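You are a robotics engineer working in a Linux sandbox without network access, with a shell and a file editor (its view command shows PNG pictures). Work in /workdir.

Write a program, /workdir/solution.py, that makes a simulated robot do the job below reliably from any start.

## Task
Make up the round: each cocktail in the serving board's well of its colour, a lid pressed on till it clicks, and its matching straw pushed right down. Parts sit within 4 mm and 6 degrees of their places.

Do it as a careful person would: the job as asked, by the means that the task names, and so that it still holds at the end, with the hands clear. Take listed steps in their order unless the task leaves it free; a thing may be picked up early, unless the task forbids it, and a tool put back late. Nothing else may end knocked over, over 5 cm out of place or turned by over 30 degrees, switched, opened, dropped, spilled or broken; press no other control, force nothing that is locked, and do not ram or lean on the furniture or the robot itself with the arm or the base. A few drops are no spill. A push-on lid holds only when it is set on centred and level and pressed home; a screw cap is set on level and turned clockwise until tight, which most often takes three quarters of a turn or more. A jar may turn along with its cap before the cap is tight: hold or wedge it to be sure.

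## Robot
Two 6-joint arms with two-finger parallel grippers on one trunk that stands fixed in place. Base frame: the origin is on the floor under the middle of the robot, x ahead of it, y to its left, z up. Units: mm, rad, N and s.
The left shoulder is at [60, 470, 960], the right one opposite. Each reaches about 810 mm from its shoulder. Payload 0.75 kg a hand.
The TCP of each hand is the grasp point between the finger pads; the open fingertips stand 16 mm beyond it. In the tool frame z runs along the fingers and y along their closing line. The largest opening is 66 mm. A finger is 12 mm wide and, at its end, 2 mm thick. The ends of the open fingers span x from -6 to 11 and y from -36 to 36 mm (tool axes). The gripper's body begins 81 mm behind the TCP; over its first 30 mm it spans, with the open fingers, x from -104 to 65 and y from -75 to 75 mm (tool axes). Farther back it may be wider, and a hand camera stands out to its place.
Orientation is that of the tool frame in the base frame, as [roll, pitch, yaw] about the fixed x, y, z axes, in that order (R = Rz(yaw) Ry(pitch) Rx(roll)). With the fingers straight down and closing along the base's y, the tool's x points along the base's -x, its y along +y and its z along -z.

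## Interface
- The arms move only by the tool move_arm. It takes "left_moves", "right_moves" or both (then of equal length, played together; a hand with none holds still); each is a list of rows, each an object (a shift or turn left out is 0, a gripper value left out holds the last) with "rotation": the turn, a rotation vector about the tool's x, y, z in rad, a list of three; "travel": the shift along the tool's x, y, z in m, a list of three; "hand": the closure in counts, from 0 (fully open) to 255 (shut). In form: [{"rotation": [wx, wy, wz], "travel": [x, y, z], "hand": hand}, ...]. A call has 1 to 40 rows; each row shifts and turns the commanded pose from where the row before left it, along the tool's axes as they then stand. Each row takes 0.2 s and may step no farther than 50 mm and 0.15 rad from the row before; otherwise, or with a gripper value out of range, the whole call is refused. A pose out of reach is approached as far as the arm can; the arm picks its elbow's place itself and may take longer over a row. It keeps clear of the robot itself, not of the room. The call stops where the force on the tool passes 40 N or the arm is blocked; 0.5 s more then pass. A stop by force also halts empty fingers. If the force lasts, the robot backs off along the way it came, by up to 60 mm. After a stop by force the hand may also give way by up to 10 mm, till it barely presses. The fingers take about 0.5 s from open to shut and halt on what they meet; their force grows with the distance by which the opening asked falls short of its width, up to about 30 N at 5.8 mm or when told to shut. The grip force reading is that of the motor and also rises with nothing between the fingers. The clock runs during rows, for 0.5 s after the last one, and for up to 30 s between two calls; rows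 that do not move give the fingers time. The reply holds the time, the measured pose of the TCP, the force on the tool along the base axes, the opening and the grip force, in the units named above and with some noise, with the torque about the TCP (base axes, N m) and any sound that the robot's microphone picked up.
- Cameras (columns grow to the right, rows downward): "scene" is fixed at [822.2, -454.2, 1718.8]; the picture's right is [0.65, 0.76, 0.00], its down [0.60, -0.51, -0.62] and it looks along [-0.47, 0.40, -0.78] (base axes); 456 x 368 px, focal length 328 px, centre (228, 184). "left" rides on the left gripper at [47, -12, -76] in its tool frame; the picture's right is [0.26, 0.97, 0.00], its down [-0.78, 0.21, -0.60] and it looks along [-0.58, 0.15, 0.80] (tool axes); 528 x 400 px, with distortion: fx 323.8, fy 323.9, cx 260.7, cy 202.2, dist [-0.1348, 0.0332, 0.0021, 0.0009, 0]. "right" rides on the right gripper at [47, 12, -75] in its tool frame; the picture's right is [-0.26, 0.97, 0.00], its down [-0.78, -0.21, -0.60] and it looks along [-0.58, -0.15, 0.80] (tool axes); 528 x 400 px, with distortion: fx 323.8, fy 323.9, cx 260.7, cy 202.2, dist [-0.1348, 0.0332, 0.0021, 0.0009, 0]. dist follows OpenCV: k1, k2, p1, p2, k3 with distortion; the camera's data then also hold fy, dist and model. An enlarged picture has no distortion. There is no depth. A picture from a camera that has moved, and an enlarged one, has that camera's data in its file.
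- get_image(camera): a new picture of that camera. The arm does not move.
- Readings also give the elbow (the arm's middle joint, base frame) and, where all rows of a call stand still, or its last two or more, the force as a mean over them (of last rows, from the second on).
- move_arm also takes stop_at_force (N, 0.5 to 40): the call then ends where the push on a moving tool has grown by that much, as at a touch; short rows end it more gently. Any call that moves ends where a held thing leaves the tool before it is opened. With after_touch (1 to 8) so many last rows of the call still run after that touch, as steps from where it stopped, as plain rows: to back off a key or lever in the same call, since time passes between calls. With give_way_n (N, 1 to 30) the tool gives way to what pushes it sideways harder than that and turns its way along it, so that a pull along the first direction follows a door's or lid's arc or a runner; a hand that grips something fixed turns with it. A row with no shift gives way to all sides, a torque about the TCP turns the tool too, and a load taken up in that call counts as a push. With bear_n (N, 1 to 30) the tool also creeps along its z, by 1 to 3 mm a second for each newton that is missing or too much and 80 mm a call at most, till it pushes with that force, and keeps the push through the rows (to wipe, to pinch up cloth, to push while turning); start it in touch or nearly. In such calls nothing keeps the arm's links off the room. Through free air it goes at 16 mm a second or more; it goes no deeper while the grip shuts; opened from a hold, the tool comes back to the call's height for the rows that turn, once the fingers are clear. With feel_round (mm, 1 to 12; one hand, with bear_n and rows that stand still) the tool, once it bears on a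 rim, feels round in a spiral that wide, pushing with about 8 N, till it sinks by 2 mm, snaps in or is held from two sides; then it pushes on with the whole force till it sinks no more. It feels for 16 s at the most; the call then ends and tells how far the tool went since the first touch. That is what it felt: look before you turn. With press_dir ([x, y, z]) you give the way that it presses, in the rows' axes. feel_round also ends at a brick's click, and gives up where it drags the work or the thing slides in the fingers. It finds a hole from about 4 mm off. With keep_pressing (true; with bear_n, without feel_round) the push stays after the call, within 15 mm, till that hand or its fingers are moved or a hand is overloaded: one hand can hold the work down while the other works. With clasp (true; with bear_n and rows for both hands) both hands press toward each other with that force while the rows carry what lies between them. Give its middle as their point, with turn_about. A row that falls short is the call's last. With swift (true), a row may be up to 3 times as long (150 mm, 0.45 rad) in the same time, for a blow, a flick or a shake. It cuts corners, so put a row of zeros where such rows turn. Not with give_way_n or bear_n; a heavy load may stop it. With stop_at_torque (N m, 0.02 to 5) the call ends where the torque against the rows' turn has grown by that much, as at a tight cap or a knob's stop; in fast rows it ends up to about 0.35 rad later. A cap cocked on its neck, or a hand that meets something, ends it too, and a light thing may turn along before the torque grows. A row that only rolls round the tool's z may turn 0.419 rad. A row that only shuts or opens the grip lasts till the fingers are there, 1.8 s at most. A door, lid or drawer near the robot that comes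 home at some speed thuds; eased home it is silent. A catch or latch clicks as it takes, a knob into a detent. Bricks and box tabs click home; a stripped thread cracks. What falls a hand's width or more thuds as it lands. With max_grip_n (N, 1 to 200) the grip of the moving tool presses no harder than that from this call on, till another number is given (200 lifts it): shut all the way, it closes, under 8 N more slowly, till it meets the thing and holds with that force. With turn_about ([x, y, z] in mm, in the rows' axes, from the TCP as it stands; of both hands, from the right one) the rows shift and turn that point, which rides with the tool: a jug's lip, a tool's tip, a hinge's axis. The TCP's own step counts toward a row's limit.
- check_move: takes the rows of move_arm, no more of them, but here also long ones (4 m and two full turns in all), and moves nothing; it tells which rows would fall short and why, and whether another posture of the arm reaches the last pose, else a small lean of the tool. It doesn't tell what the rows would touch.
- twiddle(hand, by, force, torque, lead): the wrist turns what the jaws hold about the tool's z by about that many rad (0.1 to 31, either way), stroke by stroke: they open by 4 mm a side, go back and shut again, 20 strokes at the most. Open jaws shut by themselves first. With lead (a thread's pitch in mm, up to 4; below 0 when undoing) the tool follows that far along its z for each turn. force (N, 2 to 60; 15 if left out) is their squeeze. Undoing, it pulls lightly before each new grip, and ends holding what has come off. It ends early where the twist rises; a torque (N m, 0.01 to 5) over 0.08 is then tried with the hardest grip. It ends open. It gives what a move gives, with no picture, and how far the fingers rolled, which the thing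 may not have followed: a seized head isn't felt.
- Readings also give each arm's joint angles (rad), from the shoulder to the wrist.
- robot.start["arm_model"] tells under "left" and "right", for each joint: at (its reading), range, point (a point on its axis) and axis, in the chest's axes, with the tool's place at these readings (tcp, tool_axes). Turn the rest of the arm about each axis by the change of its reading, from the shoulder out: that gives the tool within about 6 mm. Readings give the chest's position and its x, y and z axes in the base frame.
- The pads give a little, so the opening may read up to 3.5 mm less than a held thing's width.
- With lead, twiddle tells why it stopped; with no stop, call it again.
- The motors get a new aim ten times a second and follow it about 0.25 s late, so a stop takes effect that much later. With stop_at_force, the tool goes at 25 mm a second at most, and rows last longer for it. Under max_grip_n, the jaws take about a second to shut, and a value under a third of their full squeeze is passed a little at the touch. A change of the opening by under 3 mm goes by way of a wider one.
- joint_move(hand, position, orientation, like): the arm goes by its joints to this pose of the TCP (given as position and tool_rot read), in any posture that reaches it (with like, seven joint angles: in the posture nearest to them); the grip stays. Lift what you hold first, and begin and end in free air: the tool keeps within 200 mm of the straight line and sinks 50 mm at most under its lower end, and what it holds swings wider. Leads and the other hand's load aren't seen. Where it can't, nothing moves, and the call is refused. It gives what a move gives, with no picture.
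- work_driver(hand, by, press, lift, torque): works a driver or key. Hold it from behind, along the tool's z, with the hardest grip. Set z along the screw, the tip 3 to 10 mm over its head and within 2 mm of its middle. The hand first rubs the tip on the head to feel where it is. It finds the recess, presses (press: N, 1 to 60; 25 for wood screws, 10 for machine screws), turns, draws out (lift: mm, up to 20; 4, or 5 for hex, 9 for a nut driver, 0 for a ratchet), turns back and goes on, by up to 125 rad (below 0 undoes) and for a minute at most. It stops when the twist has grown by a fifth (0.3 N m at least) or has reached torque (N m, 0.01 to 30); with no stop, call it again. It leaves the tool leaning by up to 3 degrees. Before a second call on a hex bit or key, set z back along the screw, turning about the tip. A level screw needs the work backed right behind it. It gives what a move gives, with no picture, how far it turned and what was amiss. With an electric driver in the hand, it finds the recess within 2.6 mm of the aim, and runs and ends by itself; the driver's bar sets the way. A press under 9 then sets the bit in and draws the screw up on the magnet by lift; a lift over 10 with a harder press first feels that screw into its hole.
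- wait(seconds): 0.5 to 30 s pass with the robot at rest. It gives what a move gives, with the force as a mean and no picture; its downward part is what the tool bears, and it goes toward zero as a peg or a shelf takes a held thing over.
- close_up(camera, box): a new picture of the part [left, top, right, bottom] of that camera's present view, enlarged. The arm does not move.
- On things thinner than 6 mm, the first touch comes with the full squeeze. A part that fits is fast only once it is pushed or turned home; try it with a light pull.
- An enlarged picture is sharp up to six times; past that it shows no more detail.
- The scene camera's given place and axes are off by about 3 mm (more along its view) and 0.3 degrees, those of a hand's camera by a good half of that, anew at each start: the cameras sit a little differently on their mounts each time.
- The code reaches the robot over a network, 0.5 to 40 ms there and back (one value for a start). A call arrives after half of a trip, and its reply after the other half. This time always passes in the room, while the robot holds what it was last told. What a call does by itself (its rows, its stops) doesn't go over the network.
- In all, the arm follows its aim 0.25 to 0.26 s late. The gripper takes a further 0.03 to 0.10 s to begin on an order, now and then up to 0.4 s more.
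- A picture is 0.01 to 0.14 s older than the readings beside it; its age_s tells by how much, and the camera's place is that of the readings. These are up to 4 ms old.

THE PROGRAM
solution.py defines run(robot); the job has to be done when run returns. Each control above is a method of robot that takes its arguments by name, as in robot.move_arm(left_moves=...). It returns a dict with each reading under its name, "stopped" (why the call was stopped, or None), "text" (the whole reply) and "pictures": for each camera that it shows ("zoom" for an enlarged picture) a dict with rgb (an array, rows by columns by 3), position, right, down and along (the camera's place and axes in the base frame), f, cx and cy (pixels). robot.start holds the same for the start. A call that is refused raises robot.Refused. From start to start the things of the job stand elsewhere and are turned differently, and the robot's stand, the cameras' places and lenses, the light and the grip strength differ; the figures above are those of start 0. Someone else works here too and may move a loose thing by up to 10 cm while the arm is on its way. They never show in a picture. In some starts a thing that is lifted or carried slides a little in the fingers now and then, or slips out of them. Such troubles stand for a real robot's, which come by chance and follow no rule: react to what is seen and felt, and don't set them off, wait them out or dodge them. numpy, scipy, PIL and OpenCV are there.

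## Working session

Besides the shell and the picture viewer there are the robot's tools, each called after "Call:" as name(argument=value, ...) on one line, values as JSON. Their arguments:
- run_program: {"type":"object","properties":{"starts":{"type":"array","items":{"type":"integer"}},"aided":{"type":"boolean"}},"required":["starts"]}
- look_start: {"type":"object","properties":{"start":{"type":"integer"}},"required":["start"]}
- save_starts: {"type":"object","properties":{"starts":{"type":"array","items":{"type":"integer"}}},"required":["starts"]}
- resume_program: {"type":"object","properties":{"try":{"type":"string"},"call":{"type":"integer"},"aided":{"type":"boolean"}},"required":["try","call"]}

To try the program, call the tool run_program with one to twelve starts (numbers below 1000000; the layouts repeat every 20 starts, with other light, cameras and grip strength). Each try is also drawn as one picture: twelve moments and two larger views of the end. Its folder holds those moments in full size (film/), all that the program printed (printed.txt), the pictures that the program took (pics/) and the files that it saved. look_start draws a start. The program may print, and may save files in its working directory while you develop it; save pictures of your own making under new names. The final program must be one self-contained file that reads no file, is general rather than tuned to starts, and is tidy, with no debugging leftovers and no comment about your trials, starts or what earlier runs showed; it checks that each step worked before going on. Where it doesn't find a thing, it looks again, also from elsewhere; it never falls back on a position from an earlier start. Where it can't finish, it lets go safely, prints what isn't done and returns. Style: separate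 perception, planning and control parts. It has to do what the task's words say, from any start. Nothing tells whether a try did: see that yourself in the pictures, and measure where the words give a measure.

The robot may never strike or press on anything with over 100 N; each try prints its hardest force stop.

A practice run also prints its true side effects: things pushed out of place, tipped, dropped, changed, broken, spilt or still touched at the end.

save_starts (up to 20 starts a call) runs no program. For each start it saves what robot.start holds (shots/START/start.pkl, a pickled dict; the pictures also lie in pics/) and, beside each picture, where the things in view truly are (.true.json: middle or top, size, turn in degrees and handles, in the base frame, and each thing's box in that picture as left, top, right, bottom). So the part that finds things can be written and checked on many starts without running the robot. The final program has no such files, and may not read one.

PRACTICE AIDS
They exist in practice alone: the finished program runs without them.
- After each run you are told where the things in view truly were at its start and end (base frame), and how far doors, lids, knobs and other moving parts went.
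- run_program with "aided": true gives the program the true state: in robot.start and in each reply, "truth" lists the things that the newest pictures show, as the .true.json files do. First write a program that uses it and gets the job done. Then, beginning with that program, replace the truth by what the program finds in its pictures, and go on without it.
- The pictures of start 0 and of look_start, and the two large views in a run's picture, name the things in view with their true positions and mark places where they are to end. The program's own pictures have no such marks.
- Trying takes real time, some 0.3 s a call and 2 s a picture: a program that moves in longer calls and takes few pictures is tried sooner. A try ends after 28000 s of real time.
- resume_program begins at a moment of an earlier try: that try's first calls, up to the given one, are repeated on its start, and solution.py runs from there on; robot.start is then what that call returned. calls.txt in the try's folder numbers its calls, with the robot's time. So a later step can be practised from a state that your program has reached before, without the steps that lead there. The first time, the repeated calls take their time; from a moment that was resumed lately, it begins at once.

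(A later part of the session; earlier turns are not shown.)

```bash
cd /workdir; sed -n 176,265p src/b_vision.py; cat src/c_hand.py src/d_find.py
```

```text
def toward(chroma, background=(0.0, 0.0)):
    return unit([0.0, chroma[0] - background[0], chroma[1] - background[1]])


def ring(radius, z, count, centre=(0, 0), middle=0.0, spread=math.pi, **look):
    """Edge samples on a level circle, or on its arc within `spread` of the bearing `middle`."""
    angle = middle + spread * ((np.arange(count) + 0.5) * 2 / count - 1)
    out = np.column_stack([np.cos(angle), np.sin(angle), np.zeros(count)])
    return Edges(out * radius + [centre[0], centre[1], z], np.cross(UP, out), -out, **look)


def segment(a, b, count, inward, **look):
    a, b = np.asarray(a, float), np.asarray(b, float)
    share = (np.arange(count)[:, None] + 0.5) / count
    return Edges(a + share * (b - a), unit(b - a), inward, **look)


def rectangle(centre, size, z, spacing, **look):
    corners = [np.array([centre[0] + sx * size[0] / 2, centre[1] + sy * size[1] / 2, z])
               for sx, sy in ((-1, -1), (1, -1), (1, 1), (-1, 1))]
    return Edges.join([segment(a, b, max(2, round(norm(b - a) / spacing)), np.cross(UP, unit(b - a)), **look)
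                       for a, b in zip(corners, corners[1:] + corners[:1])])


def flanks(eye, radii, heights, count, **look):
    """The two outlines that an upright cone shows to an eye."""
    slope = (radii[1] - radii[0]) / (heights[1] - heights[0])
    at_eye = radii[0] + slope * (eye[2] - heights[0])
    swing = math.acos(np.clip(at_eye / max(norm(eye[:2]), 1e-6), -1, 1))
    outs = [heading(bearing(eye) + side * swing) for side in (-1, 1)]
    return Edges.join([segment(out * radii[0] + UP * heights[0], out * radii[1] + UP * heights[1],
                               count, -out, **look) for out in outs])


def cone_hides(points, eye, radii, heights):
    """Which points an upright cone hides from an eye; all in the cone's own frame."""
    ray = eye - points
    climb = np.where(np.abs(ray[:, 2]) < 1e-6, 1e-6, ray[:, 2])
    ends = np.sort((np.array(heights)[:, None] - points[:, 2]) / climb, 0)
    first, last = np.maximum(ends[0], 0), np.minimum(ends[1], 1)
    nearest = -(points[:, :2] * ray[:, :2]).sum(1) / np.maximum((ray[:, :2] ** 2).sum(1), 1e-9)
    hidden = np.zeros(len(points), bool)
    for share in (np.clip(nearest, first, last), first, last):
        at = points + share[:, None] * ray
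        hidden |= np.hypot(at[:, 0], at[:, 1]) < np.interp(at[:, 2], heights, radii)
    return hidden & (first < last)


def box_hides(points, eye, size):
    ray = eye - points
    ray = np.where(np.abs(ray) < 1e-6, 1e-6, ray)
    low = (np.array([-size[0] / 2, -size[1] / 2, 0]) + 0.3 - points) / ray
    high = (np.array([size[0] / 2, size[1] / 2, size[2]]) - 0.3 - points) / ray
    return np.maximum(np.minimum(low, high).max(1), 0) < np.minimum(np.maximum(low, high).min(1), 1)


def balls_hide(points, eye, balls):
    """Which points are hidden by balls, given as rows of x, y, z and radius."""
    ray = eye - points
    to_ball = balls[None, :, :3] - points[:, None]
    share = np.clip(np.einsum("nbk,nk->nb", to_ball, ray) / (ray ** 2).sum(1)[:, None], 0, 1)
    miss = np.linalg.norm(to_ball - share[..., None] * ray[:, None], axis=-1)
    return (miss < balls[:, 3]).any(1)


class Thing(Mount):
    """A thing of the job. Its origin is in the middle of its foot and its z runs up through it.

    Its bulk is a block or upright cones (radii, heights); the `clear` cones hide nothing.
    """

    cones = ()
    block = None
    clear = ()

    def __init__(self, pose, colour=None):
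        super().__init__(pose)
        self.colour = colour

    def __str__(self):
        return " ".join(filter(None, (self.colour, type(self).__name__.lower())))

    def outline(self, eye):
        """The edges that an eye may see; both in the thing's own frame."""
        raise NotImplementedError

    def hides(self, points, eye, margin):
        points, eye = self.pose.local(points), self.pose.local(eye)
        hidden = box_hides(points, eye, self.block) if self.block else np.zeros(len(points), bool)

def hand_balls(gap):
    """Balls (x, y, z, radius) that fill a hand, in its tool frame."""
    balls = []
    for z, low, high, thick in FINGER_SLICES:
        for x in np.linspace(low + thick / 2, high - thick / 2, 3):
            balls += [(x, side * (gap + thick) / 2, z, 0.6 * thick) for side in (-1, 1)]
    balls += [(0, y, -88, 24) for y in range(-54, 55, 18)]
    balls += [(x, y, -88, 25) for x in (25, 51) for y in (-15, 0, 15)]
    balls += [(x, y, -106, 18) for x in (-35, -65, -93) for y in (-9, 9)]
    balls += [(0, 0, z, 42) for z in (-125, -160, -200)]
    return np.array(balls, float)


def placed_balls(balls, pose):
    return np.column_stack([pose.apply(balls[:, :3]), balls[:, 3]])


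class Hand(Mount):
    """Where a hand truly is: its reading, mended by a Kalman filter that the pictures feed.

    The filter's state holds six numbers each for: the joints' offsets, their give under the
    arm's weight, a shift of the base, a shift of the tool, and a rest that holds only nearby.
    """

    LOCAL = slack(1.3, lean=0.3 * DEG)

    def __init__(self, start, side):
        super().__init__(Pose((0, 0, 0)))
        self.side = side
        self.linkage = Linkage(start, side)
        self.state = np.zeros(30)
        self.covariance = block_diag(
            np.diag(np.square([1.0, 1.0, 1.2, 2.0, 2.5, 2.0]) * DEG ** 2),
            np.diag(np.square([0.01, 0.5, 0.5, 0.7, 0.7, 0.1]) * DEG ** 2),
            slack(8.0, 2.0, 0.2 * DEG, 0.5 * DEG), slack(2.0, lean=0.3 * DEG), self.LOCAL)
        self.read = self.gap = None
        self.note(start)

    def note(self, reply):
        """Takes over the readings of a reply."""
        turn = Rotation.from_euler("xyz", reply[self.side + "_tool_rot"]).as_matrix()
        read = Pose(reply[self.side + "_position"], turn)
        step = (self.read or read).step_to(read)
        kept = math.exp(-norm(step[:3]) / 300 - norm(step[3:]) / 1.5)
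        fade = np.r_[np.ones(24), np.full(6, kept)]
        self.state *= fade
        self.covariance *= np.outer(fade, fade)
        self.covariance[24:, 24:] += (1 - kept ** 2) * self.LOCAL
        self.read, self.gap = read, reply[self.side + "_finger_gap"]
        self.update()

    def update(self):
        influence = self.influence(self.read)
        error = influence @ self.state
        self.pose = self.read.moved(error[:3], error[3:])
        self.doubt = influence @ self.covariance @ influence.T + slack(0.25, lean=0.05 * DEG)

    def influence(self, read):
        """How the state shifts and turns the tool at a reading."""
        jacobian = self.linkage.jacobian(self.linkage.joints(read))
        weight = (jacobian[2] - 100 * np.cross(jacobian[3:].T, read.axis)[:, 2]) / [1, 400, 300, 70, 70, 70]
        base = np.eye(6)
        base[:3, 3:] = -skew(read.pos - self.linkage.base.pos)
        return np.hstack([jacobian, jacobian * weight, base, block_diag(read.rot, read.rot), np.eye(6)])

    def reading_at(self, pose):
        """What the readings will be when the tool truly has this pose."""
        read = pose
        for _ in range(3):
            error = self.influence(read) @ self.state
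            read = pose.moved(-error[:3], -error[3:])
        return read

    def learn(self, doubt):
        """Takes over the pose that a fit has given the hand, with the doubt left by that fit."""
        influence, before = self.influence(self.read), self.doubt
        gain = self.covariance @ influence.T @ np.linalg.inv(before)
        self.state += gain @ (self.read.step_to(self.pose) - influence @ self.state)
        self.covariance -= gain @ (before - doubt) @ gain.T
        self.update()

    def arm_balls(self, pose, gap):
        """Balls that fill the whole arm with its tool at a pose."""
        frames = self.linkage.frames(self.linkage.joints(pose))
        shoulder, elbow, wrist = (frame.pos for frame in frames[:3])
        links = np.vstack([np.linspace(shoulder, elbow, 8), np.linspace(elbow, wrist, 8)])
        return np.vstack([placed_balls(hand_balls(gap), pose), np.column_stack([links, np.full(16, 45.0)])])

    @property
    def balls(self):
        return self.arm_balls(self.pose, self.gap)


class Cameras:
    """Takes the pictures."""

    def __init__(self, robot, hands):
        self.robot, self.hands = robot, hands
        pictures = robot.start["pictures"]
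        self.bracket = Mount(Pose((0, 0, 0)), pictures["scene"]["position"])
        self.bracket.doubt, self.bracket.looseness = slack(4.0, lean=0.3 * DEG), slack(1.0, lean=0.05 * DEG)
        self.mending = {side: self.seat_of(pictures[side], hand) for side, hand in hands.items()}
        self.whole = {name: self.view_of(name, picture) for name, picture in pictures.items()}

    @staticmethod
    def seat_of(picture, hand):
        """How a hand's camera sits off its given place, from the fingers that it shows."""
        view = View(picture, Mount(Pose((0, 0, 0))), hand.read)
        view.mount.pivot = view.offset.pos
        fit = Fit([view], [Fingers(Pose((0, 0, 0)))], {view.mount: slack(1.2, lean=0.15 * DEG)})
        if fit.refine(reaches=(6, 5, 4, 3.3, 2.5, 1.7, 1.1, 0.8)).match()[0] < 0.4:
            fit.undo()
        return view.mount.pose

    def view_of(self, name, picture):
        if name == "scene":
            view = View(picture, self.bracket, Pose((0, 0, 0)))
        else:
            view = View(picture, self.hands[name], self.hands[name].read)
            view.offset = self.mending[name] @ view.offset
        for side, hand in self.hands.items():
            fingers = hand_balls(hand.gap)
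            view.cover(placed_balls(fingers[fingers[:, 2] > -65], hand.pose) if side == name else hand.balls)
        return view

    def take(self, name):
        return self.view_of(name, self.robot.get_image(camera=name)["pictures"][name])

    def tiles(self):
        """Enlarged pictures of the scene camera that cover the working part of the table."""
        return [self.enlarge("scene", np.array([420.0, y, TABLE_Z + 45]), 215) for y in (-450, -150, 150, 450)]

    def enlarge(self, name, centre, radius):
        """A new picture of what lies within a radius of a point, as large as it can be had."""
        whole = self.whole[name]
        half = whole.size / 2 * np.clip(2 * radius * whole.scale(centre) / whole.size[1], 1 / 6, 1)
        middle = np.clip(whole.project(centre), half, whole.size - half)
        box = np.clip([middle - half, middle + half], 0, whole.size).ravel()
        return self.view_of(name, self.robot.close_up(camera=name, box=box.tolist())["pictures"]["zoom"])


def probes(feature, points, weight):
    """Part of a template: a feature to be read at points of a thing's own frame."""
    return [(feature, np.asarray(point, float), weight / len(points)) for point in points]


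def spots(xs, ys, zs):
    return list(itertools.product(xs, ys, zs))


def label_spots(x):
    return spots(x + np.array([-27, -9, 9, 27]), LABEL_OFFSET + np.array([-7, 7]), [BOARD_SIZE[2]])


class Finder:
    """Slides templates over top-down maps of some views, to tell where things may stand."""

    CELL = 2.5
    CORNER, SHAPE = np.array([120.0, -760.0]), (264, 608)

    def __init__(self, views):
        self.views = views
        self.cells = self.CORNER + self.CELL * np.moveaxis(np.indices(self.SHAPE), 0, -1)
        self._grids = {}
        self._layers = {}

    def grids(self, height):
        """For each view, the pixels of the map's cells at a height over the table, and their weights."""
        if height not in self._grids:
            points = np.dstack([self.cells, np.full(self.SHAPE, TABLE_Z + height)])
            self._grids[height] = []
            for view in self.views:
                pixels = view.project(points)
                seen = view.shows(pixels) & ~view.screened(points).reshape(self.SHAPE)
                weight = cv2.erode(seen.astype(np.float32), np.ones((3, 3))) * np.minimum(view.scale(points), 1.5) ** 3
                self._grids[height].append((view, pixels.astype(np.float32), weight.astype(np.float32)))
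        return self._grids[height]

    def feature_map(self, feature, view, pixels):
        """A feature is a tint, "drink" (any of their tints), "pit" (a dark spot) or an edge's bearing."""
        if feature == "drink":
            return view.sample(np.max([view.tint(colour) for colour in COLOURS], 0), pixels)
        if feature == "wood" or feature in COLOURS:
            return view.sample(view.tint(feature), pixels)
        light = view.sample(cv2.GaussianBlur(view.lab[..., 0], (0, 0), 0.8), pixels)
        if feature == "pit":
            around = cv2.GaussianBlur(light, (0, 0), 9 / self.CELL)
            return np.clip(3 * (1 - cv2.GaussianBlur(light, (0, 0), 0.6) / (around + 5)), 0, 1)
        slope = (cv2.Sobel(light, -1, 0, 1) + 1j * cv2.Sobel(light, -1, 1, 0)) * np.exp(-1j * feature * DEG) / 4
        edge = np.maximum(np.abs(slope.real) - np.abs(slope.imag), 0)
        return (edge / (edge + 3)).astype(np.float32)

    def layer(self, feature, height):
        key = feature, round(height)
        if key not in self._layers:
            grids = self.grids(key[1])
            total = sum(weight * self.feature_map(feature, view, pixels) for view, pixels, weight in grids)
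            self._layers[key] = total / (sum(weight for _, _, weight in grids) + 1e-6)
        return self._layers[key]

    def peaks(self, template, yaws=(0,), count=4, apart=40):
        """The poses on the table at which a template scores best."""
        rows, columns = self.SHAPE
        best, best_yaw = np.full(self.SHAPE, -9, np.float32), np.zeros(self.SHAPE)
        for yaw in yaws:
            score, turn = np.zeros(self.SHAPE, np.float32), rotation(UP * yaw * DEG)
            for feature, point, weight in template:
                i, j = np.round((turn @ point)[:2] / self.CELL).astype(int)
                score[max(-i, 0):rows - max(i, 0), max(-j, 0):columns - max(j, 0)] += weight * self.layer(
                    feature, point[2])[max(i, 0):rows - max(-i, 0), max(j, 0):columns - max(-j, 0)]
            best_yaw[score > best] = yaw
            best = np.maximum(best, score)
        poses = []
        for _ in range(count):
            cell = np.unravel_index(best.argmax(), self.SHAPE)
            poses.append(Pose([*self.cells[cell], TABLE_Z], rotation(UP * best_yaw[cell] * DEG)))
            best[np.linalg.norm(self.cells - self.cells[cell], axis=-1) < apart] = -9
        return poses

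    def tint_at(self, colour, points):
        """The mean of a tint at base-frame points, in the view that shows most of it."""
        return max(float(view.sample(view.tint(colour), view.project(points)[None]).mean()) for view in self.views)

    def boards(self):
        top = [BOARD_SIZE[2]]
        template = (probes("drink", sum(map(label_spots, Board.SLOTS), []), 1.0)
                    + probes("wood", spots((-165, -86, 0, 86, 165), (-34, 0, 20, 42), top), 1.0)
                    + probes("wood", spots((-150, -50, 50, 150), (-85, 85), top), -0.3))
        return self.peaks(template, range(-180, 180, 3), 2)

    def colour_order(self, board_pose):
        tints = {(colour, x): self.tint_at(colour, board_pose.apply(label_spots(x)))
                 for colour in COLOURS for x in Board.SLOTS}
        return max(itertools.permutations(COLOURS), key=lambda order: sum(map(tints.get, zip(order, Board.SLOTS))))

    def stands(self):
        top = [STAND_SIZE[2]]
        template = (probes("wood", spots((-66, -34, 0, 34, 66), (-16, 0, 16), top + [STAND_SIZE[2] / 4]), 1.0)
                    + probes("wood", spots((-60, -20, 20, 60), (-36, 36), top) + spots((-86, 86), (-12, 12), top), -0.8)
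                    + probes("drink", spots(Stand.SLOTS, [0], (80, 110, 140)), 0.5))
        return self.peaks(template, range(-90, 90, 4), 4, 25)

    def cups(self, colour):
        drink = [*ring(10, DRINK_LEVEL, 6).points, *ring(21, DRINK_LEVEL, 12).points, *ring(14, 10, 6).points]
        return self.peaks(probes(colour, drink, 1.0) + probes(colour, ring(38, DRINK_LEVEL, 16).points, -0.5))

    def lids(self):
        template = probes("pit", [UP * (LID_HEIGHT - 3)], 0.35)
        for angle in range(0, 360, 15):
            template += probes(angle % 180, [heading(angle * DEG) * LID_RADIUS + UP * LID_SKIRT], 1 / 24)
        return self.peaks(template, count=10, apart=30)

    def lying_straws(self, colour):
        along = np.linspace(-62, 62, 13)
        template = (probes(colour, spots(along, [0], [STRAW_RADIUS]), 1.0)
                    + probes(colour, spots(along[::2], (-11, 11), [STRAW_RADIUS]) + spots((-80, 80), [0], [4]), -0.7))
        lying = Pose([-STRAW_LENGTH / 2, 0, STRAW_RADIUS], rotation([0, math.pi / 2, 0]))
        return [pose @ lying for pose in self.peaks(template, range(-90, 90, 3), 2)]


STANDING = slack(1.5, 0.05, spin=0.5 * DEG)
SEATED = slack(1.0, 0.6, 1.0 * DEG)
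HELD = slack(1.5, lean=2.0 * DEG)
SURE, DOUBTFUL, FEW = 0.55, 0.4, 20


class World:
    """What is known of the things. Those not in `things` have yet to be found."""

    def __init__(self, cameras):
        self.cameras = cameras
        nowhere = Pose((0, 0, 0))
        self.board, self.stand = Board(nowhere), Stand(nowhere)
        self.cups = {colour: Cup(nowhere, colour) for colour in COLOURS}
        self.lids = [Lid(nowhere) for _ in COLOURS]
        self.straws = {colour: Straw(nowhere, colour) for colour in COLOURS}
        self.all = [self.board, self.stand, *self.cups.values(), *self.lids, *self.straws.values()]
        self.things = []

    @property
    def missing(self):
        return [thing for thing in self.all if thing not in self.things]

    def lose(self, thing):
        self.things[:] = [other for other in self.things if not other.rides_on(thing)]

    def fit(self, views):
        """A fit of all that is known to some views, each mount as free as its doubt allows."""
        mounts = [view.mount for view in views] + self.things + [t.carrier for t in self.things if t.carrier]
        return Fit(views, self.things, {mount: mount.doubt for mount in mounts})

    def look(self, views, wanted):
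        """Brings everything in line with new views; tells whether they bear out the wanted things."""
        for widening, searches in ((1, (5,)), (16, (16, 6))):
            fit = self.fit(views)
            for thing in wanted:
                fit.free[thing] = thing.doubt + (widening - 1) * thing.looseness
            fit.refine(searches)
            if all(share >= SURE and count >= FEW for share, count in (fit.match([t]) for t in wanted)):
                fit.keep()
                return True
            fit.undo()
        return False

    def sight_hand(self, view):
        """Finds where a hand is that may be far off its readings, from the things that it sees."""
        fit = self.fit([view])
        share, count = fit.aim(view, 55, np.arange(-8, 9, 2) * DEG).refine((12, 5)).match()
        if share >= SURE and count >= 100:
            fit.keep()
            return True
        fit.undo()
        return False

    def trial(self, thing, views, pose, carrier, looseness, searches):
        """How well a thing fits the views near a pose: the share, the samples, and the fitted pose."""
        thing.put(pose, carrier, looseness)
        others = [other for other in self.things if not other.rides_on(thing)]
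        fit = Fit(views, [thing], {thing: 16 * looseness}, others).refine(searches)
        if carrier is None and any(type(o) is type(thing) and norm(o.pose.pos - thing.pose.pos) < 45 for o in others):
            return 0.0, 0, thing.pose
        return (*fit.match(), thing.pose)

    def candidates(self, thing, finder):
        """The poses, carriers and loosenesses with which a missing thing might turn up."""
        if thing is self.board:
            poses = finder.boards()
            if not any(cup.carrier is thing for cup in self.cups.values()):
                thing.arrange(finder.colour_order(poses[0]))
        elif thing is self.stand:
            poses = [min(pose, pose.moved(turn=UP * math.pi), key=lambda p: norm(p.step_to(thing.pose)[3:]))
                     for pose in finder.stands()]
        elif isinstance(thing, Cup):
            poses = finder.cups(thing.colour)
        elif isinstance(thing, Lid):
            poses = finder.lids()
        else:
            return self.straw_candidates(thing, finder)
        return [(pose, None, STANDING) for pose in poses]

    def straw_candidates(self, straw, finder):
        found = [(pose, None, slack(1.5, 0.3, 0.8 * DEG)) for pose in finder.lying_straws(straw.colour)]
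        if self.stand in self.things:
            found += [(self.stand.pose @ Pose([x, 0, STAND_FLOOR]), self.stand, SEATED) for x in Stand.SLOTS]
        line = spots([0], [0], np.linspace(50, STRAW_LENGTH - 5, 12))
        return [c for c in found if finder.tint_at(straw.colour, c[0].apply(line)) > 0.15]

    def survey(self, views):
        """Checks the known things against views of the table, and seeks the missing ones there."""
        finder = Finder(views)
        for thing in self.all:
            if any(thing.rides_on(hand) for hand in self.cameras.hands.values()):
                continue
            known, state = thing in self.things, (thing.pose, thing.carrier, thing.looseness)
            if known or thing.carrier in self.things:
                share, count, _ = self.trial(thing, views, *state, (6,))
                thing.put(*state)
                if (known and count < FEW) or share >= (DOUBTFUL + SURE) / 2:
                    self.things += [] if known else [thing]
                    continue
                self.lose(thing)
            trials = [(*self.trial(thing, views, *c, (10, 4)), *c[1:]) for c in self.candidates(thing, finder)]
            best = max((t for t in trials if t[0] >= SURE and t[1] >= FEW),
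                       key=lambda t: (t[3] is not None, t[0]), default=None)
            thing.put(*(best[2:] if best else state))
            self.things += [thing] if best else []

    def reconcile(self, views):
        """Fits the cameras and the things to one another, and takes the outcome as the frame to work in."""
        fit = self.fit(views)
        for thing in self.things:
            if thing.carrier is None:
                fit.free[thing] = thing.looseness + slack(12.0, 0)
        fit.refine((5,)).keep()
        for mount in [self.cameras.bracket, *self.things]:
            mount.doubt = mount.looseness
```

```bash
cd /workdir; cat src/f_plan.py src/g_control.py
```

```text
# ======================================================================================
# Planning: grips, ways and places to watch from
# ======================================================================================


@dataclass(frozen=True)
class Hold:
    """How a kind of thing is held."""

    height: float       # of the pinch, above the thing's foot
    depth: float        # of the pinch, along the fingers from the TCP
    opening: float      # of the fingers before and after the pinch
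    width: float        # of the thing at the pinch
    tilts: range        # of the hand, in degrees
    best_tilt: float
    short_by: float = 0.0  # how far above its place a thing held this way has to be let go

    def tool(self, pose, azimuth, tilt):
        """The tool pose that pinches a thing of this pose."""
        axes = rotation(turn_between(UP, pose.axis)) @ hand_axes(azimuth, tilt)
        return Pose(pose.apply(UP * self.height) - axes @ [PAD_MIDDLE, 0, self.depth], axes)


@dataclass
class Place:
    """Where a thing's foot is to go, in its carrier's frame, and how deep it sinks in on the way."""

    carrier: Mount
    spot: np.ndarray
    depth: float = 0.0
    final: bool = False

    @property
    def pose(self):
        if self.carrier is None:
            return Pose(self.spot)
        return Pose(self.carrier.pose.apply(self.spot), rotation(turn_between(UP, self.carrier.pose.axis)))

    @property
    def entry(self):
        """The height above the place at which a thing is lined up."""
        return self.depth + 7

    def miss(self, thing):
        """How far a thing is beside the place and above it."""
        off = self.pose.local(thing.pose.pos)
        return norm(off[:2]), off[2]

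    def guides(self, thing):
        aside, above = self.miss(thing)
        return aside < 3 and -4 < above < self.depth - 2 and thing.pose.lean < 4 * DEG

    def holds(self, thing):
        return self.guides(thing) and self.miss(thing)[1] < 2.5


@dataclass
class Errand:
    """One hand takes a thing with a certain tool pose and brings it to a place."""

    cost: float
    hand: Hand = None
    thing: Thing = None
    hold: Hold = None
    tool: Pose = None
    place: Place = None


def cheapest(errands):
    return min(errands, key=lambda errand: errand.cost, default=Errand(math.inf))


def well_place(board, colour, final=True):
    return Place(board, board.well(colour), BOARD_SIZE[2] - WELL_FLOOR, final)


def lid_place(cup):
    return Place(cup, UP * LID_HOME, CUP_HEIGHT - LID_HOME, True)


def straw_place(lid):
    return Place(lid, UP * (STRAW_HOME - LID_HOME), LID_HOME + LID_HEIGHT - STRAW_HOME, True)


PAD_MIDDLE = 3.0
HOLDS = {
    Cup: Hold(52.0, 2.0, 66.0, 55.0, range(10, 56, 5), 25),
    Lid: Hold(20.0, 9.0, 40.0, 2 * SPOUT_RADIUS, range(5, 51, 5), 20),
    Straw: Hold(STRAW_LENGTH - 12, 6.0, 26.0, 2 * STRAW_RADIUS, range(15, 81, 5), 35),
}
STRAW_GRIP_LEAST = 110.0  # the lowest pinch that clears the lid's spout when the straw is home
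STANDOFF, LIFT = 55.0, 45.0
TABLE_ALLOWANCE, ARM_MARGIN = 9.0, 8.0
RELAY_COST = 5.0
CLUTTER_TOP = TABLE_Z + 100


def backed_off(pose, distance=STANDOFF):
    return pose.moved(-distance * pose.axis)


def shortfall(value, least, enough):
    """A cost that is nil for a value that is enough, 4 at the least value, and infinite below it."""
    return math.inf if value < least else 4 * (max(enough - value, 0) / (enough - least)) ** 2


def awkwardness(hand, pose):
    """The cost of a tool pose near the end of the arm's reach, or with a nearly straight wrist."""
    joints, limits = hand.linkage.joints(pose), hand.linkage.limits
    return (shortfall(hand.linkage.spare_reach(pose), 12, 45) + shortfall(joints[4] / DEG, 13, 30)
            + shortfall(np.minimum(joints - limits[:, 0], limits[:, 1] - joints).min() / DEG, 6, 15))


class Planner:
    def __init__(self, world):
        self.world, self.hands = world, world.cameras.hands
        self.scene_eye = world.cameras.whole["scene"].camera.pos
        self.posts = {}
        self.keep_off = {side: np.zeros((0, 4)) for side in SIDES}

    def other(self, hand):
        return self.hands[SIDES[hand.side == SIDES[0]]]

    def expect(self, hand, pose, gap=FULL_GAP):
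        """Plans for the other hand will keep clear of this one's arm at this pose."""
        self.keep_off[self.other(hand).side] = hand.arm_balls(pose, gap)

    def clearance(self, hand, balls, ignore=()):
        """The least distance from a hand's balls to the things, the table and the other arm."""
        points, radii, arm = balls[:, :3], balls[:, 3], self.keep_off[hand.side]
        gaps = [thing.distance(points) for thing in self.world.things
                if not any(thing.rides_on(other) for other in ignore)]
        gaps.append(points[:, 2] - TABLE_Z + TABLE_ALLOWANCE)
        gaps.append((cdist(points, arm[:, :3]) - arm[:, 3]).min(1, initial=math.inf) - ARM_MARGIN)
        return float((np.min(gaps, 0) - radii).min())

    def stance(self, hand, thing, pose, tool_at, lift, opening):
        """The best azimuth for a hand that holds a thing at a pose, is lifted, and backs off open."""
        straight = bearing(pose.pos - hand.linkage.base.pos)
        azimuths = straight + np.array(sorted(range(-70, 71, 10), key=abs)) * DEG
        balls = hand_balls(opening)
        options = [(math.inf, None)]
        for azimuth in [bearing(-pose.axis), bearing(pose.axis)] if pose.lean > 45 * DEG else azimuths:
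            tool = tool_at(azimuth)
            poses = [tool, backed_off(tool), tool.moved(UP * lift)]
            cost = max(awkwardness(hand, p) for p in poses) + 3 * (1 - math.cos(azimuth_of(tool) - straight))
            if cost < min(options, key=first)[0]:
                poses += [backed_off(tool, STANDOFF / 2), tool.moved(UP * lift / 2)]
                room = self.clearance(hand, np.vstack([placed_balls(balls, p) for p in poses]), (thing,))
                options.append((cost + shortfall(room, 3, 16), tool))
        return min(options, key=first)

    def errand(self, hand, thing, place, hold=None):
        """The best grip with which one hand can take a thing to a place."""
        hold = hold or HOLDS[type(thing)]
        stops = ((place.pose.moved(UP * hold.short_by), place.entry - hold.short_by),
                 (thing.pose, 0.0 if isinstance(thing.carrier, Hand) or place.guides(thing) else LIFT))
        best = Errand(math.inf)
        for tilt in sorted(hold.tilts, key=lambda t: abs(t - hold.best_tilt)):
            cost = ((tilt - hold.best_tilt) / 18) ** 2
            for pose, lift in stops:
                if cost < best.cost:
                    extra, tool = self.stance(hand, thing, pose, lambda a: hold.tool(pose, a, tilt * DEG),
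                                              lift, hold.opening)
                    cost += extra
            if cost < best.cost:
                best = Errand(cost, hand, thing, hold, tool, place)
        return best

    def taking_over(self, hand, straw, place):
        """The best grip on a straw that the other hand holds by its top."""
        holds = [replace(HOLDS[Straw], height=height, short_by=max(STRAW_GRIP_LEAST - height, 0.0))
                 for height in (95.0, 80.0, 65.0, 50.0)]
        errands = [self.errand(hand, straw, place, hold) for hold in holds]
        return cheapest(replace(e, cost=e.cost + hold.short_by / 25) for e, hold in zip(errands, holds))

    def bring(self, thing, place, stations):
        """The errand that takes a thing to its place, or to a station from which the other hand goes on."""
        best = cheapest(self.errand(hand, thing, place) for hand in self.hands.values())
        for station, hand in itertools.product(stations, self.hands.values()):
            leg = self.errand(hand, thing, station) if best.cost > RELAY_COST else best
            if leg.cost + RELAY_COST < best.cost:
                seat, thing.pose = thing.seat, station.pose
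                onward = self.errand(self.other(hand), thing, place)
                thing.seat = seat
                best = cheapest([best, replace(leg, cost=leg.cost + RELAY_COST + onward.cost / 2)])
        return best

    def delivery(self, hand, thing, place, hold):
        """The pose, turned about its axis as suits the hand, for a held thing at a place; or None."""
        pose, grasp = place.pose.moved(UP * hold.short_by), thing.seat.inverse()
        _, tool = self.stance(hand, thing, pose,
                              lambda a: pose @ Pose((0, 0, 0), rotation(UP * (a - azimuth_of(grasp)))) @ grasp,
                              place.entry - hold.short_by, hold.opening)
        return tool and tool @ thing.seat

    def route(self, hand, goal):
        """Legs that lead to a goal: up, across over everything, and down."""
        held = [thing for thing in self.world.things if thing.carrier is hand]
        balls = np.vstack([hand_balls(hand.gap)] + [placed_balls(thing.balls, thing.seat) for thing in held])
        ends = (hand.pose, goal)
        lows = [(placed_balls(balls, end)[:, 2] - balls[:, 3]).min() for end in ends]
        upright = any(isinstance(thing, Cup) for thing in held)
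        options = []
        for level, by_joints in itertools.product(CLUTTER_TOP + np.arange(0, 151, 15), {False, not upright}):
            start, end = (self.within_reach(hand, end.moved(UP * max(level - low, 0))) for end, low in zip(ends, lows))
            shares = np.linspace(0, 1, 8 + int(norm(end.pos - start.pos) / 20))
            if by_joints:
                here, there = hand.linkage.joints(start), hand.linkage.joints(end)
                way = [hand.linkage.tool(here + share * (there - here)) for share in shares]
            else:
                way = [start.toward(end, share) for share in shares]
            swept = np.vstack([placed_balls(balls, pose) for pose in way])
            joints = np.array([hand.linkage.joints(pose) for pose in way]) / DEG
            flaw = min(self.clearance(hand, swept, (hand,)) - 18, (swept[:, 2] - swept[:, 3]).min() - CLUTTER_TOP + 12,
                       3 * (joints[:, 4].min() - 12), 3 * (170 - np.abs(joints).max()),
                       60 - np.abs(np.diff(joints, axis=0)).max(), 0)
            options.append((flaw, [start, way, goal]))
            if flaw == 0:
                break
        return max(options, key=first)[1]

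    @staticmethod
    def within_reach(hand, pose):
        inward = unit(flat(hand.linkage.base.pos - pose.pos))
        for _ in range(100):
            if hand.linkage.spare_reach(pose) < 12:
                pose = pose.moved(2 * inward)
        return pose

    def in_sight(self, balls, points):
        """The share of some points that the scene camera sees past an arm."""
        return 1 - balls_hide(np.array(points, float), self.scene_eye, balls + [0, 0, 0, 15]).mean()

    def rest(self, hand):
        """A drawn-back tool pose that leaves the table in the scene camera's sight."""
        shoulder = hand.linkage.base.pos
        inward = -math.copysign(1, shoulder[1])
        table = spots(range(250, 601, 50), range(-560, 561, 40), [TABLE_Z + 20])
        options = []
        for swing, distance in itertools.product(range(-30, 71, 20), (200, 270)):
            spot = flat(shoulder) + distance * heading(inward * swing * DEG) + UP * (TABLE_Z + 250)
            tool = Pose(spot, hand_axes(bearing([420, 0.3 * shoulder[1], 0] - spot), 15 * DEG))
            options.append((awkwardness(hand, tool) + ((swing - 20) / 60) ** 2
                            - 60 * self.in_sight(hand.arm_balls(tool, FULL_GAP), table), tool))
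        return min(options, key=first)[1]

    def lookouts(self, hand):
        """Tool poses from which a hand's camera sees its half of the table, part by part."""
        shoulder = hand.linkage.base.pos
        inward = -math.copysign(1, shoulder[1])
        return [Pose(flat(shoulder) + distance * heading(inward * swing * DEG) + UP * (TABLE_Z + 260),
                     hand_axes(inward * turn * DEG, 0.0))
                for swing, distance, turn in ((0, 220, 0), (45, 300, 10), (65, 450, 20), (15, 380, 60))]

    def post(self, hand):
        """A tool pose from which an idle hand's camera watches the board from its own side."""
        board, lens = self.world.board, self.world.cameras.whole[hand.side].offset.pos
        target = board.pose.apply([0, WELL_OFFSET, 80])
        wells = board.pose.apply([board.well(c) + UP * z for c in COLOURS for z in (20, 80, 160)])
        outward = math.copysign(1, hand.linkage.base.pos[1])
        options = []
        for swing, rise, distance in itertools.product(range(85, 146, 10), (30, 38, 46), (400, 450, 500)):
            sight = heading(outward * swing * DEG) * math.cos(rise * DEG) + UP * math.sin(rise * DEG)
            axes = hand_axes(bearing(-sight), (90 - rise - 30) * DEG)
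            tool = Pose(target + distance * sight - axes @ lens, axes)
            room = self.clearance(hand, placed_balls(hand_balls(FULL_GAP), tool), self.hands.values())
            alike = max(sight @ unit(self.scene_eye - target), 0) ** 4
            options.append((awkwardness(hand, tool) + shortfall(room, 25, 60) + 3 * alike
                            - 20 * self.in_sight(hand.arm_balls(tool, FULL_GAP), wells)
                            + ((swing - 120) / 30) ** 2 + ((rise - 36) / 15) ** 2 + (distance - 400) / 100, tool))
        return min(options, key=first)[1]

    def choose_posts(self):
        self.keep_off = {side: np.zeros((0, 4)) for side in SIDES}
        self.posts = {side: self.post(hand) for side, hand in self.hands.items()}
        for side, hand in self.hands.items():
            self.expect(hand, self.posts[side])

# ======================================================================================
# Control: moving soft arms exactly
# ======================================================================================


class Trouble(Exception):
    """A step that did not work."""


class Arm:
    """Drives one arm. All goals are true poses; the joints' sag and friction are made up for."""

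    # For each joint: how far it hangs behind its aim, how far the aim must lead before it
    # moves (the shoulder's at full stretch), and how far it gives for each N mm.
    SAG = np.array([0.0, 0.0, 12.0, 0.0, -24.0, 0.0]) * 1e-3
    PLAY = np.array([2.2, 18.0, 5.0, 3.0, 4.3, 2.5]) * 1e-3
    GIVE = np.array([23.0, 3.8, 3.0, 40.0, 16.0, 40.0]) * 1e-6

    def __init__(self, robot, hands, side):
        self.robot, self.hands, self.side = robot, hands, side
        self.hand = hands[side]
        self.linkage = self.hand.linkage
        self.lead = np.zeros(6)
        self.push = 0.0
        self.closure = 0
        self.sounds = ""
        self.reply = robot.start

    def __str__(self):
        return self.side + " arm"

    @property
    def force(self):
        return np.array(self.reply.get(self.side + "_mean force") or self.reply[self.side + "_ft_force"])

    def play(self, joints):
        stretch = (math.sin(joints[1]) + math.sin(joints[1] + joints[2])) / 2
        return self.PLAY * [1, max(stretch, 0.3), 1, 1, 1, 1]

    def aim(self, joints, lead, push=0.0):
        """The command that holds the joints at these angles and pushes down with that force."""
        play = self.play(joints)
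        strain = self.GIVE * -push * self.linkage.jacobian(joints)[2]
        return self.linkage.tool(joints + self.SAG + play * (lead - [0, 1, 0, 0, 0, 0]) + strain)

    def send(self, aims, **options):
        """Plays the commands that follow the first one."""
        rows = []
        for here, there in zip(aims, aims[1:]):
            step = here.step_to(there)
            parts = math.ceil(max(norm(step[:3]) / 48, norm(step[3:]) / 0.14, 1e-9))
            for part in range(parts):
                axes = here.toward(there, part / parts).rot
                rows.append({"travel": (step[:3] @ axes / parts / 1000).tolist(),
                             "rotation": (step[3:] @ axes / parts).tolist(), "hand": self.closure})
        for first in range(0, len(rows), 40):
            self.reply = self.robot.move_arm(**{self.side + "_moves": rows[first:first + 40]}, **options)
            for hand in self.hands.values():
                hand.note(self.reply)
            self.sounds += str(self.reply.get("heard", ""))
            if self.reply["stopped"]:
                raise Trouble(f"the {self} was stopped: {self.reply['stopped']}")

    def move(self, *legs, pace=32.0, **options):
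        """Follows legs (a pose, or a list of poses), easing in and out of each."""
        stops = [self.hand.read]
        joints = self.linkage.joints(stops[0])
        aims = [self.aim(joints, self.lead, self.push)]
        for leg in legs:
            stops = stops[-1:] + [self.hand.reading_at(pose) for pose in (leg if isinstance(leg, list) else [leg])]
            times = np.cumsum([0] + [self.rows_for(a, b, pace) for a, b in zip(stops, stops[1:])])
            count = math.ceil(1.5 * max(times[-1], 0.7))
            for share in np.arange(1, count + 1) / count:
                at = np.interp(share ** 2 * (3 - 2 * share) * times[-1], times, np.arange(len(times)))
                index = min(int(at), len(stops) - 2)
                last, joints = joints, self.linkage.joints(stops[index].toward(stops[index + 1], at - index))
                self.lead = np.clip(self.lead + (joints - last) / 0.0006, -1, 1)
                aims.append(self.aim(joints, self.lead, self.push))
        self.send(aims, **options)

    def rows_for(self, here, there, pace):
        step, swing = here.step_to(there), self.linkage.joints(there) - self.linkage.joints(here)
        return max(norm(step[:3]) / pace, norm(step[3:]) / 0.1, np.abs(swing).max() / 0.2, 1e-6)

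    def settle(self, goal, level=0.8, height=1.5, turn=0.8 * DEG, tries=5):
        """Creeps up to a nearby goal until the tool is within the given bounds of it."""
        for _ in range(tries):
            miss = self.hand.pose.step_to(goal)
            good = np.array([norm(miss[:2]) < level, abs(miss[2]) < height, norm(miss[3:]) < turn])
            if good.all():
                return True
            miss *= np.repeat([1, not good[1], not good[2]], [2, 1, 3]) * (1.0 if norm(miss[:3]) > 4 else 0.75)
            self.move(self.hand.pose.moved(miss[:3], miss[3:]))
        return False

    def press(self, force, **options):
        """Brings the downward push to a force, in such a way that nothing is pushed sideways."""
        joints = self.linkage.joints(self.hand.read)
        pushes = np.linspace(self.push, force, 2 + int(abs(force - self.push) / 2.5))
        self.push = force
        self.send([self.aim(joints, self.lead, push) for push in [*pushes, force, force]], **options)

    def open_to(self, gap, **options):
        """Sets the fingers to an opening; 0 grips what lies between them."""
        closure = round(255 * (1 - gap / FULL_GAP))
        if closure != self.closure:
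            self.closure = closure
            self.send([self.hand.read] * 3, **options)
```

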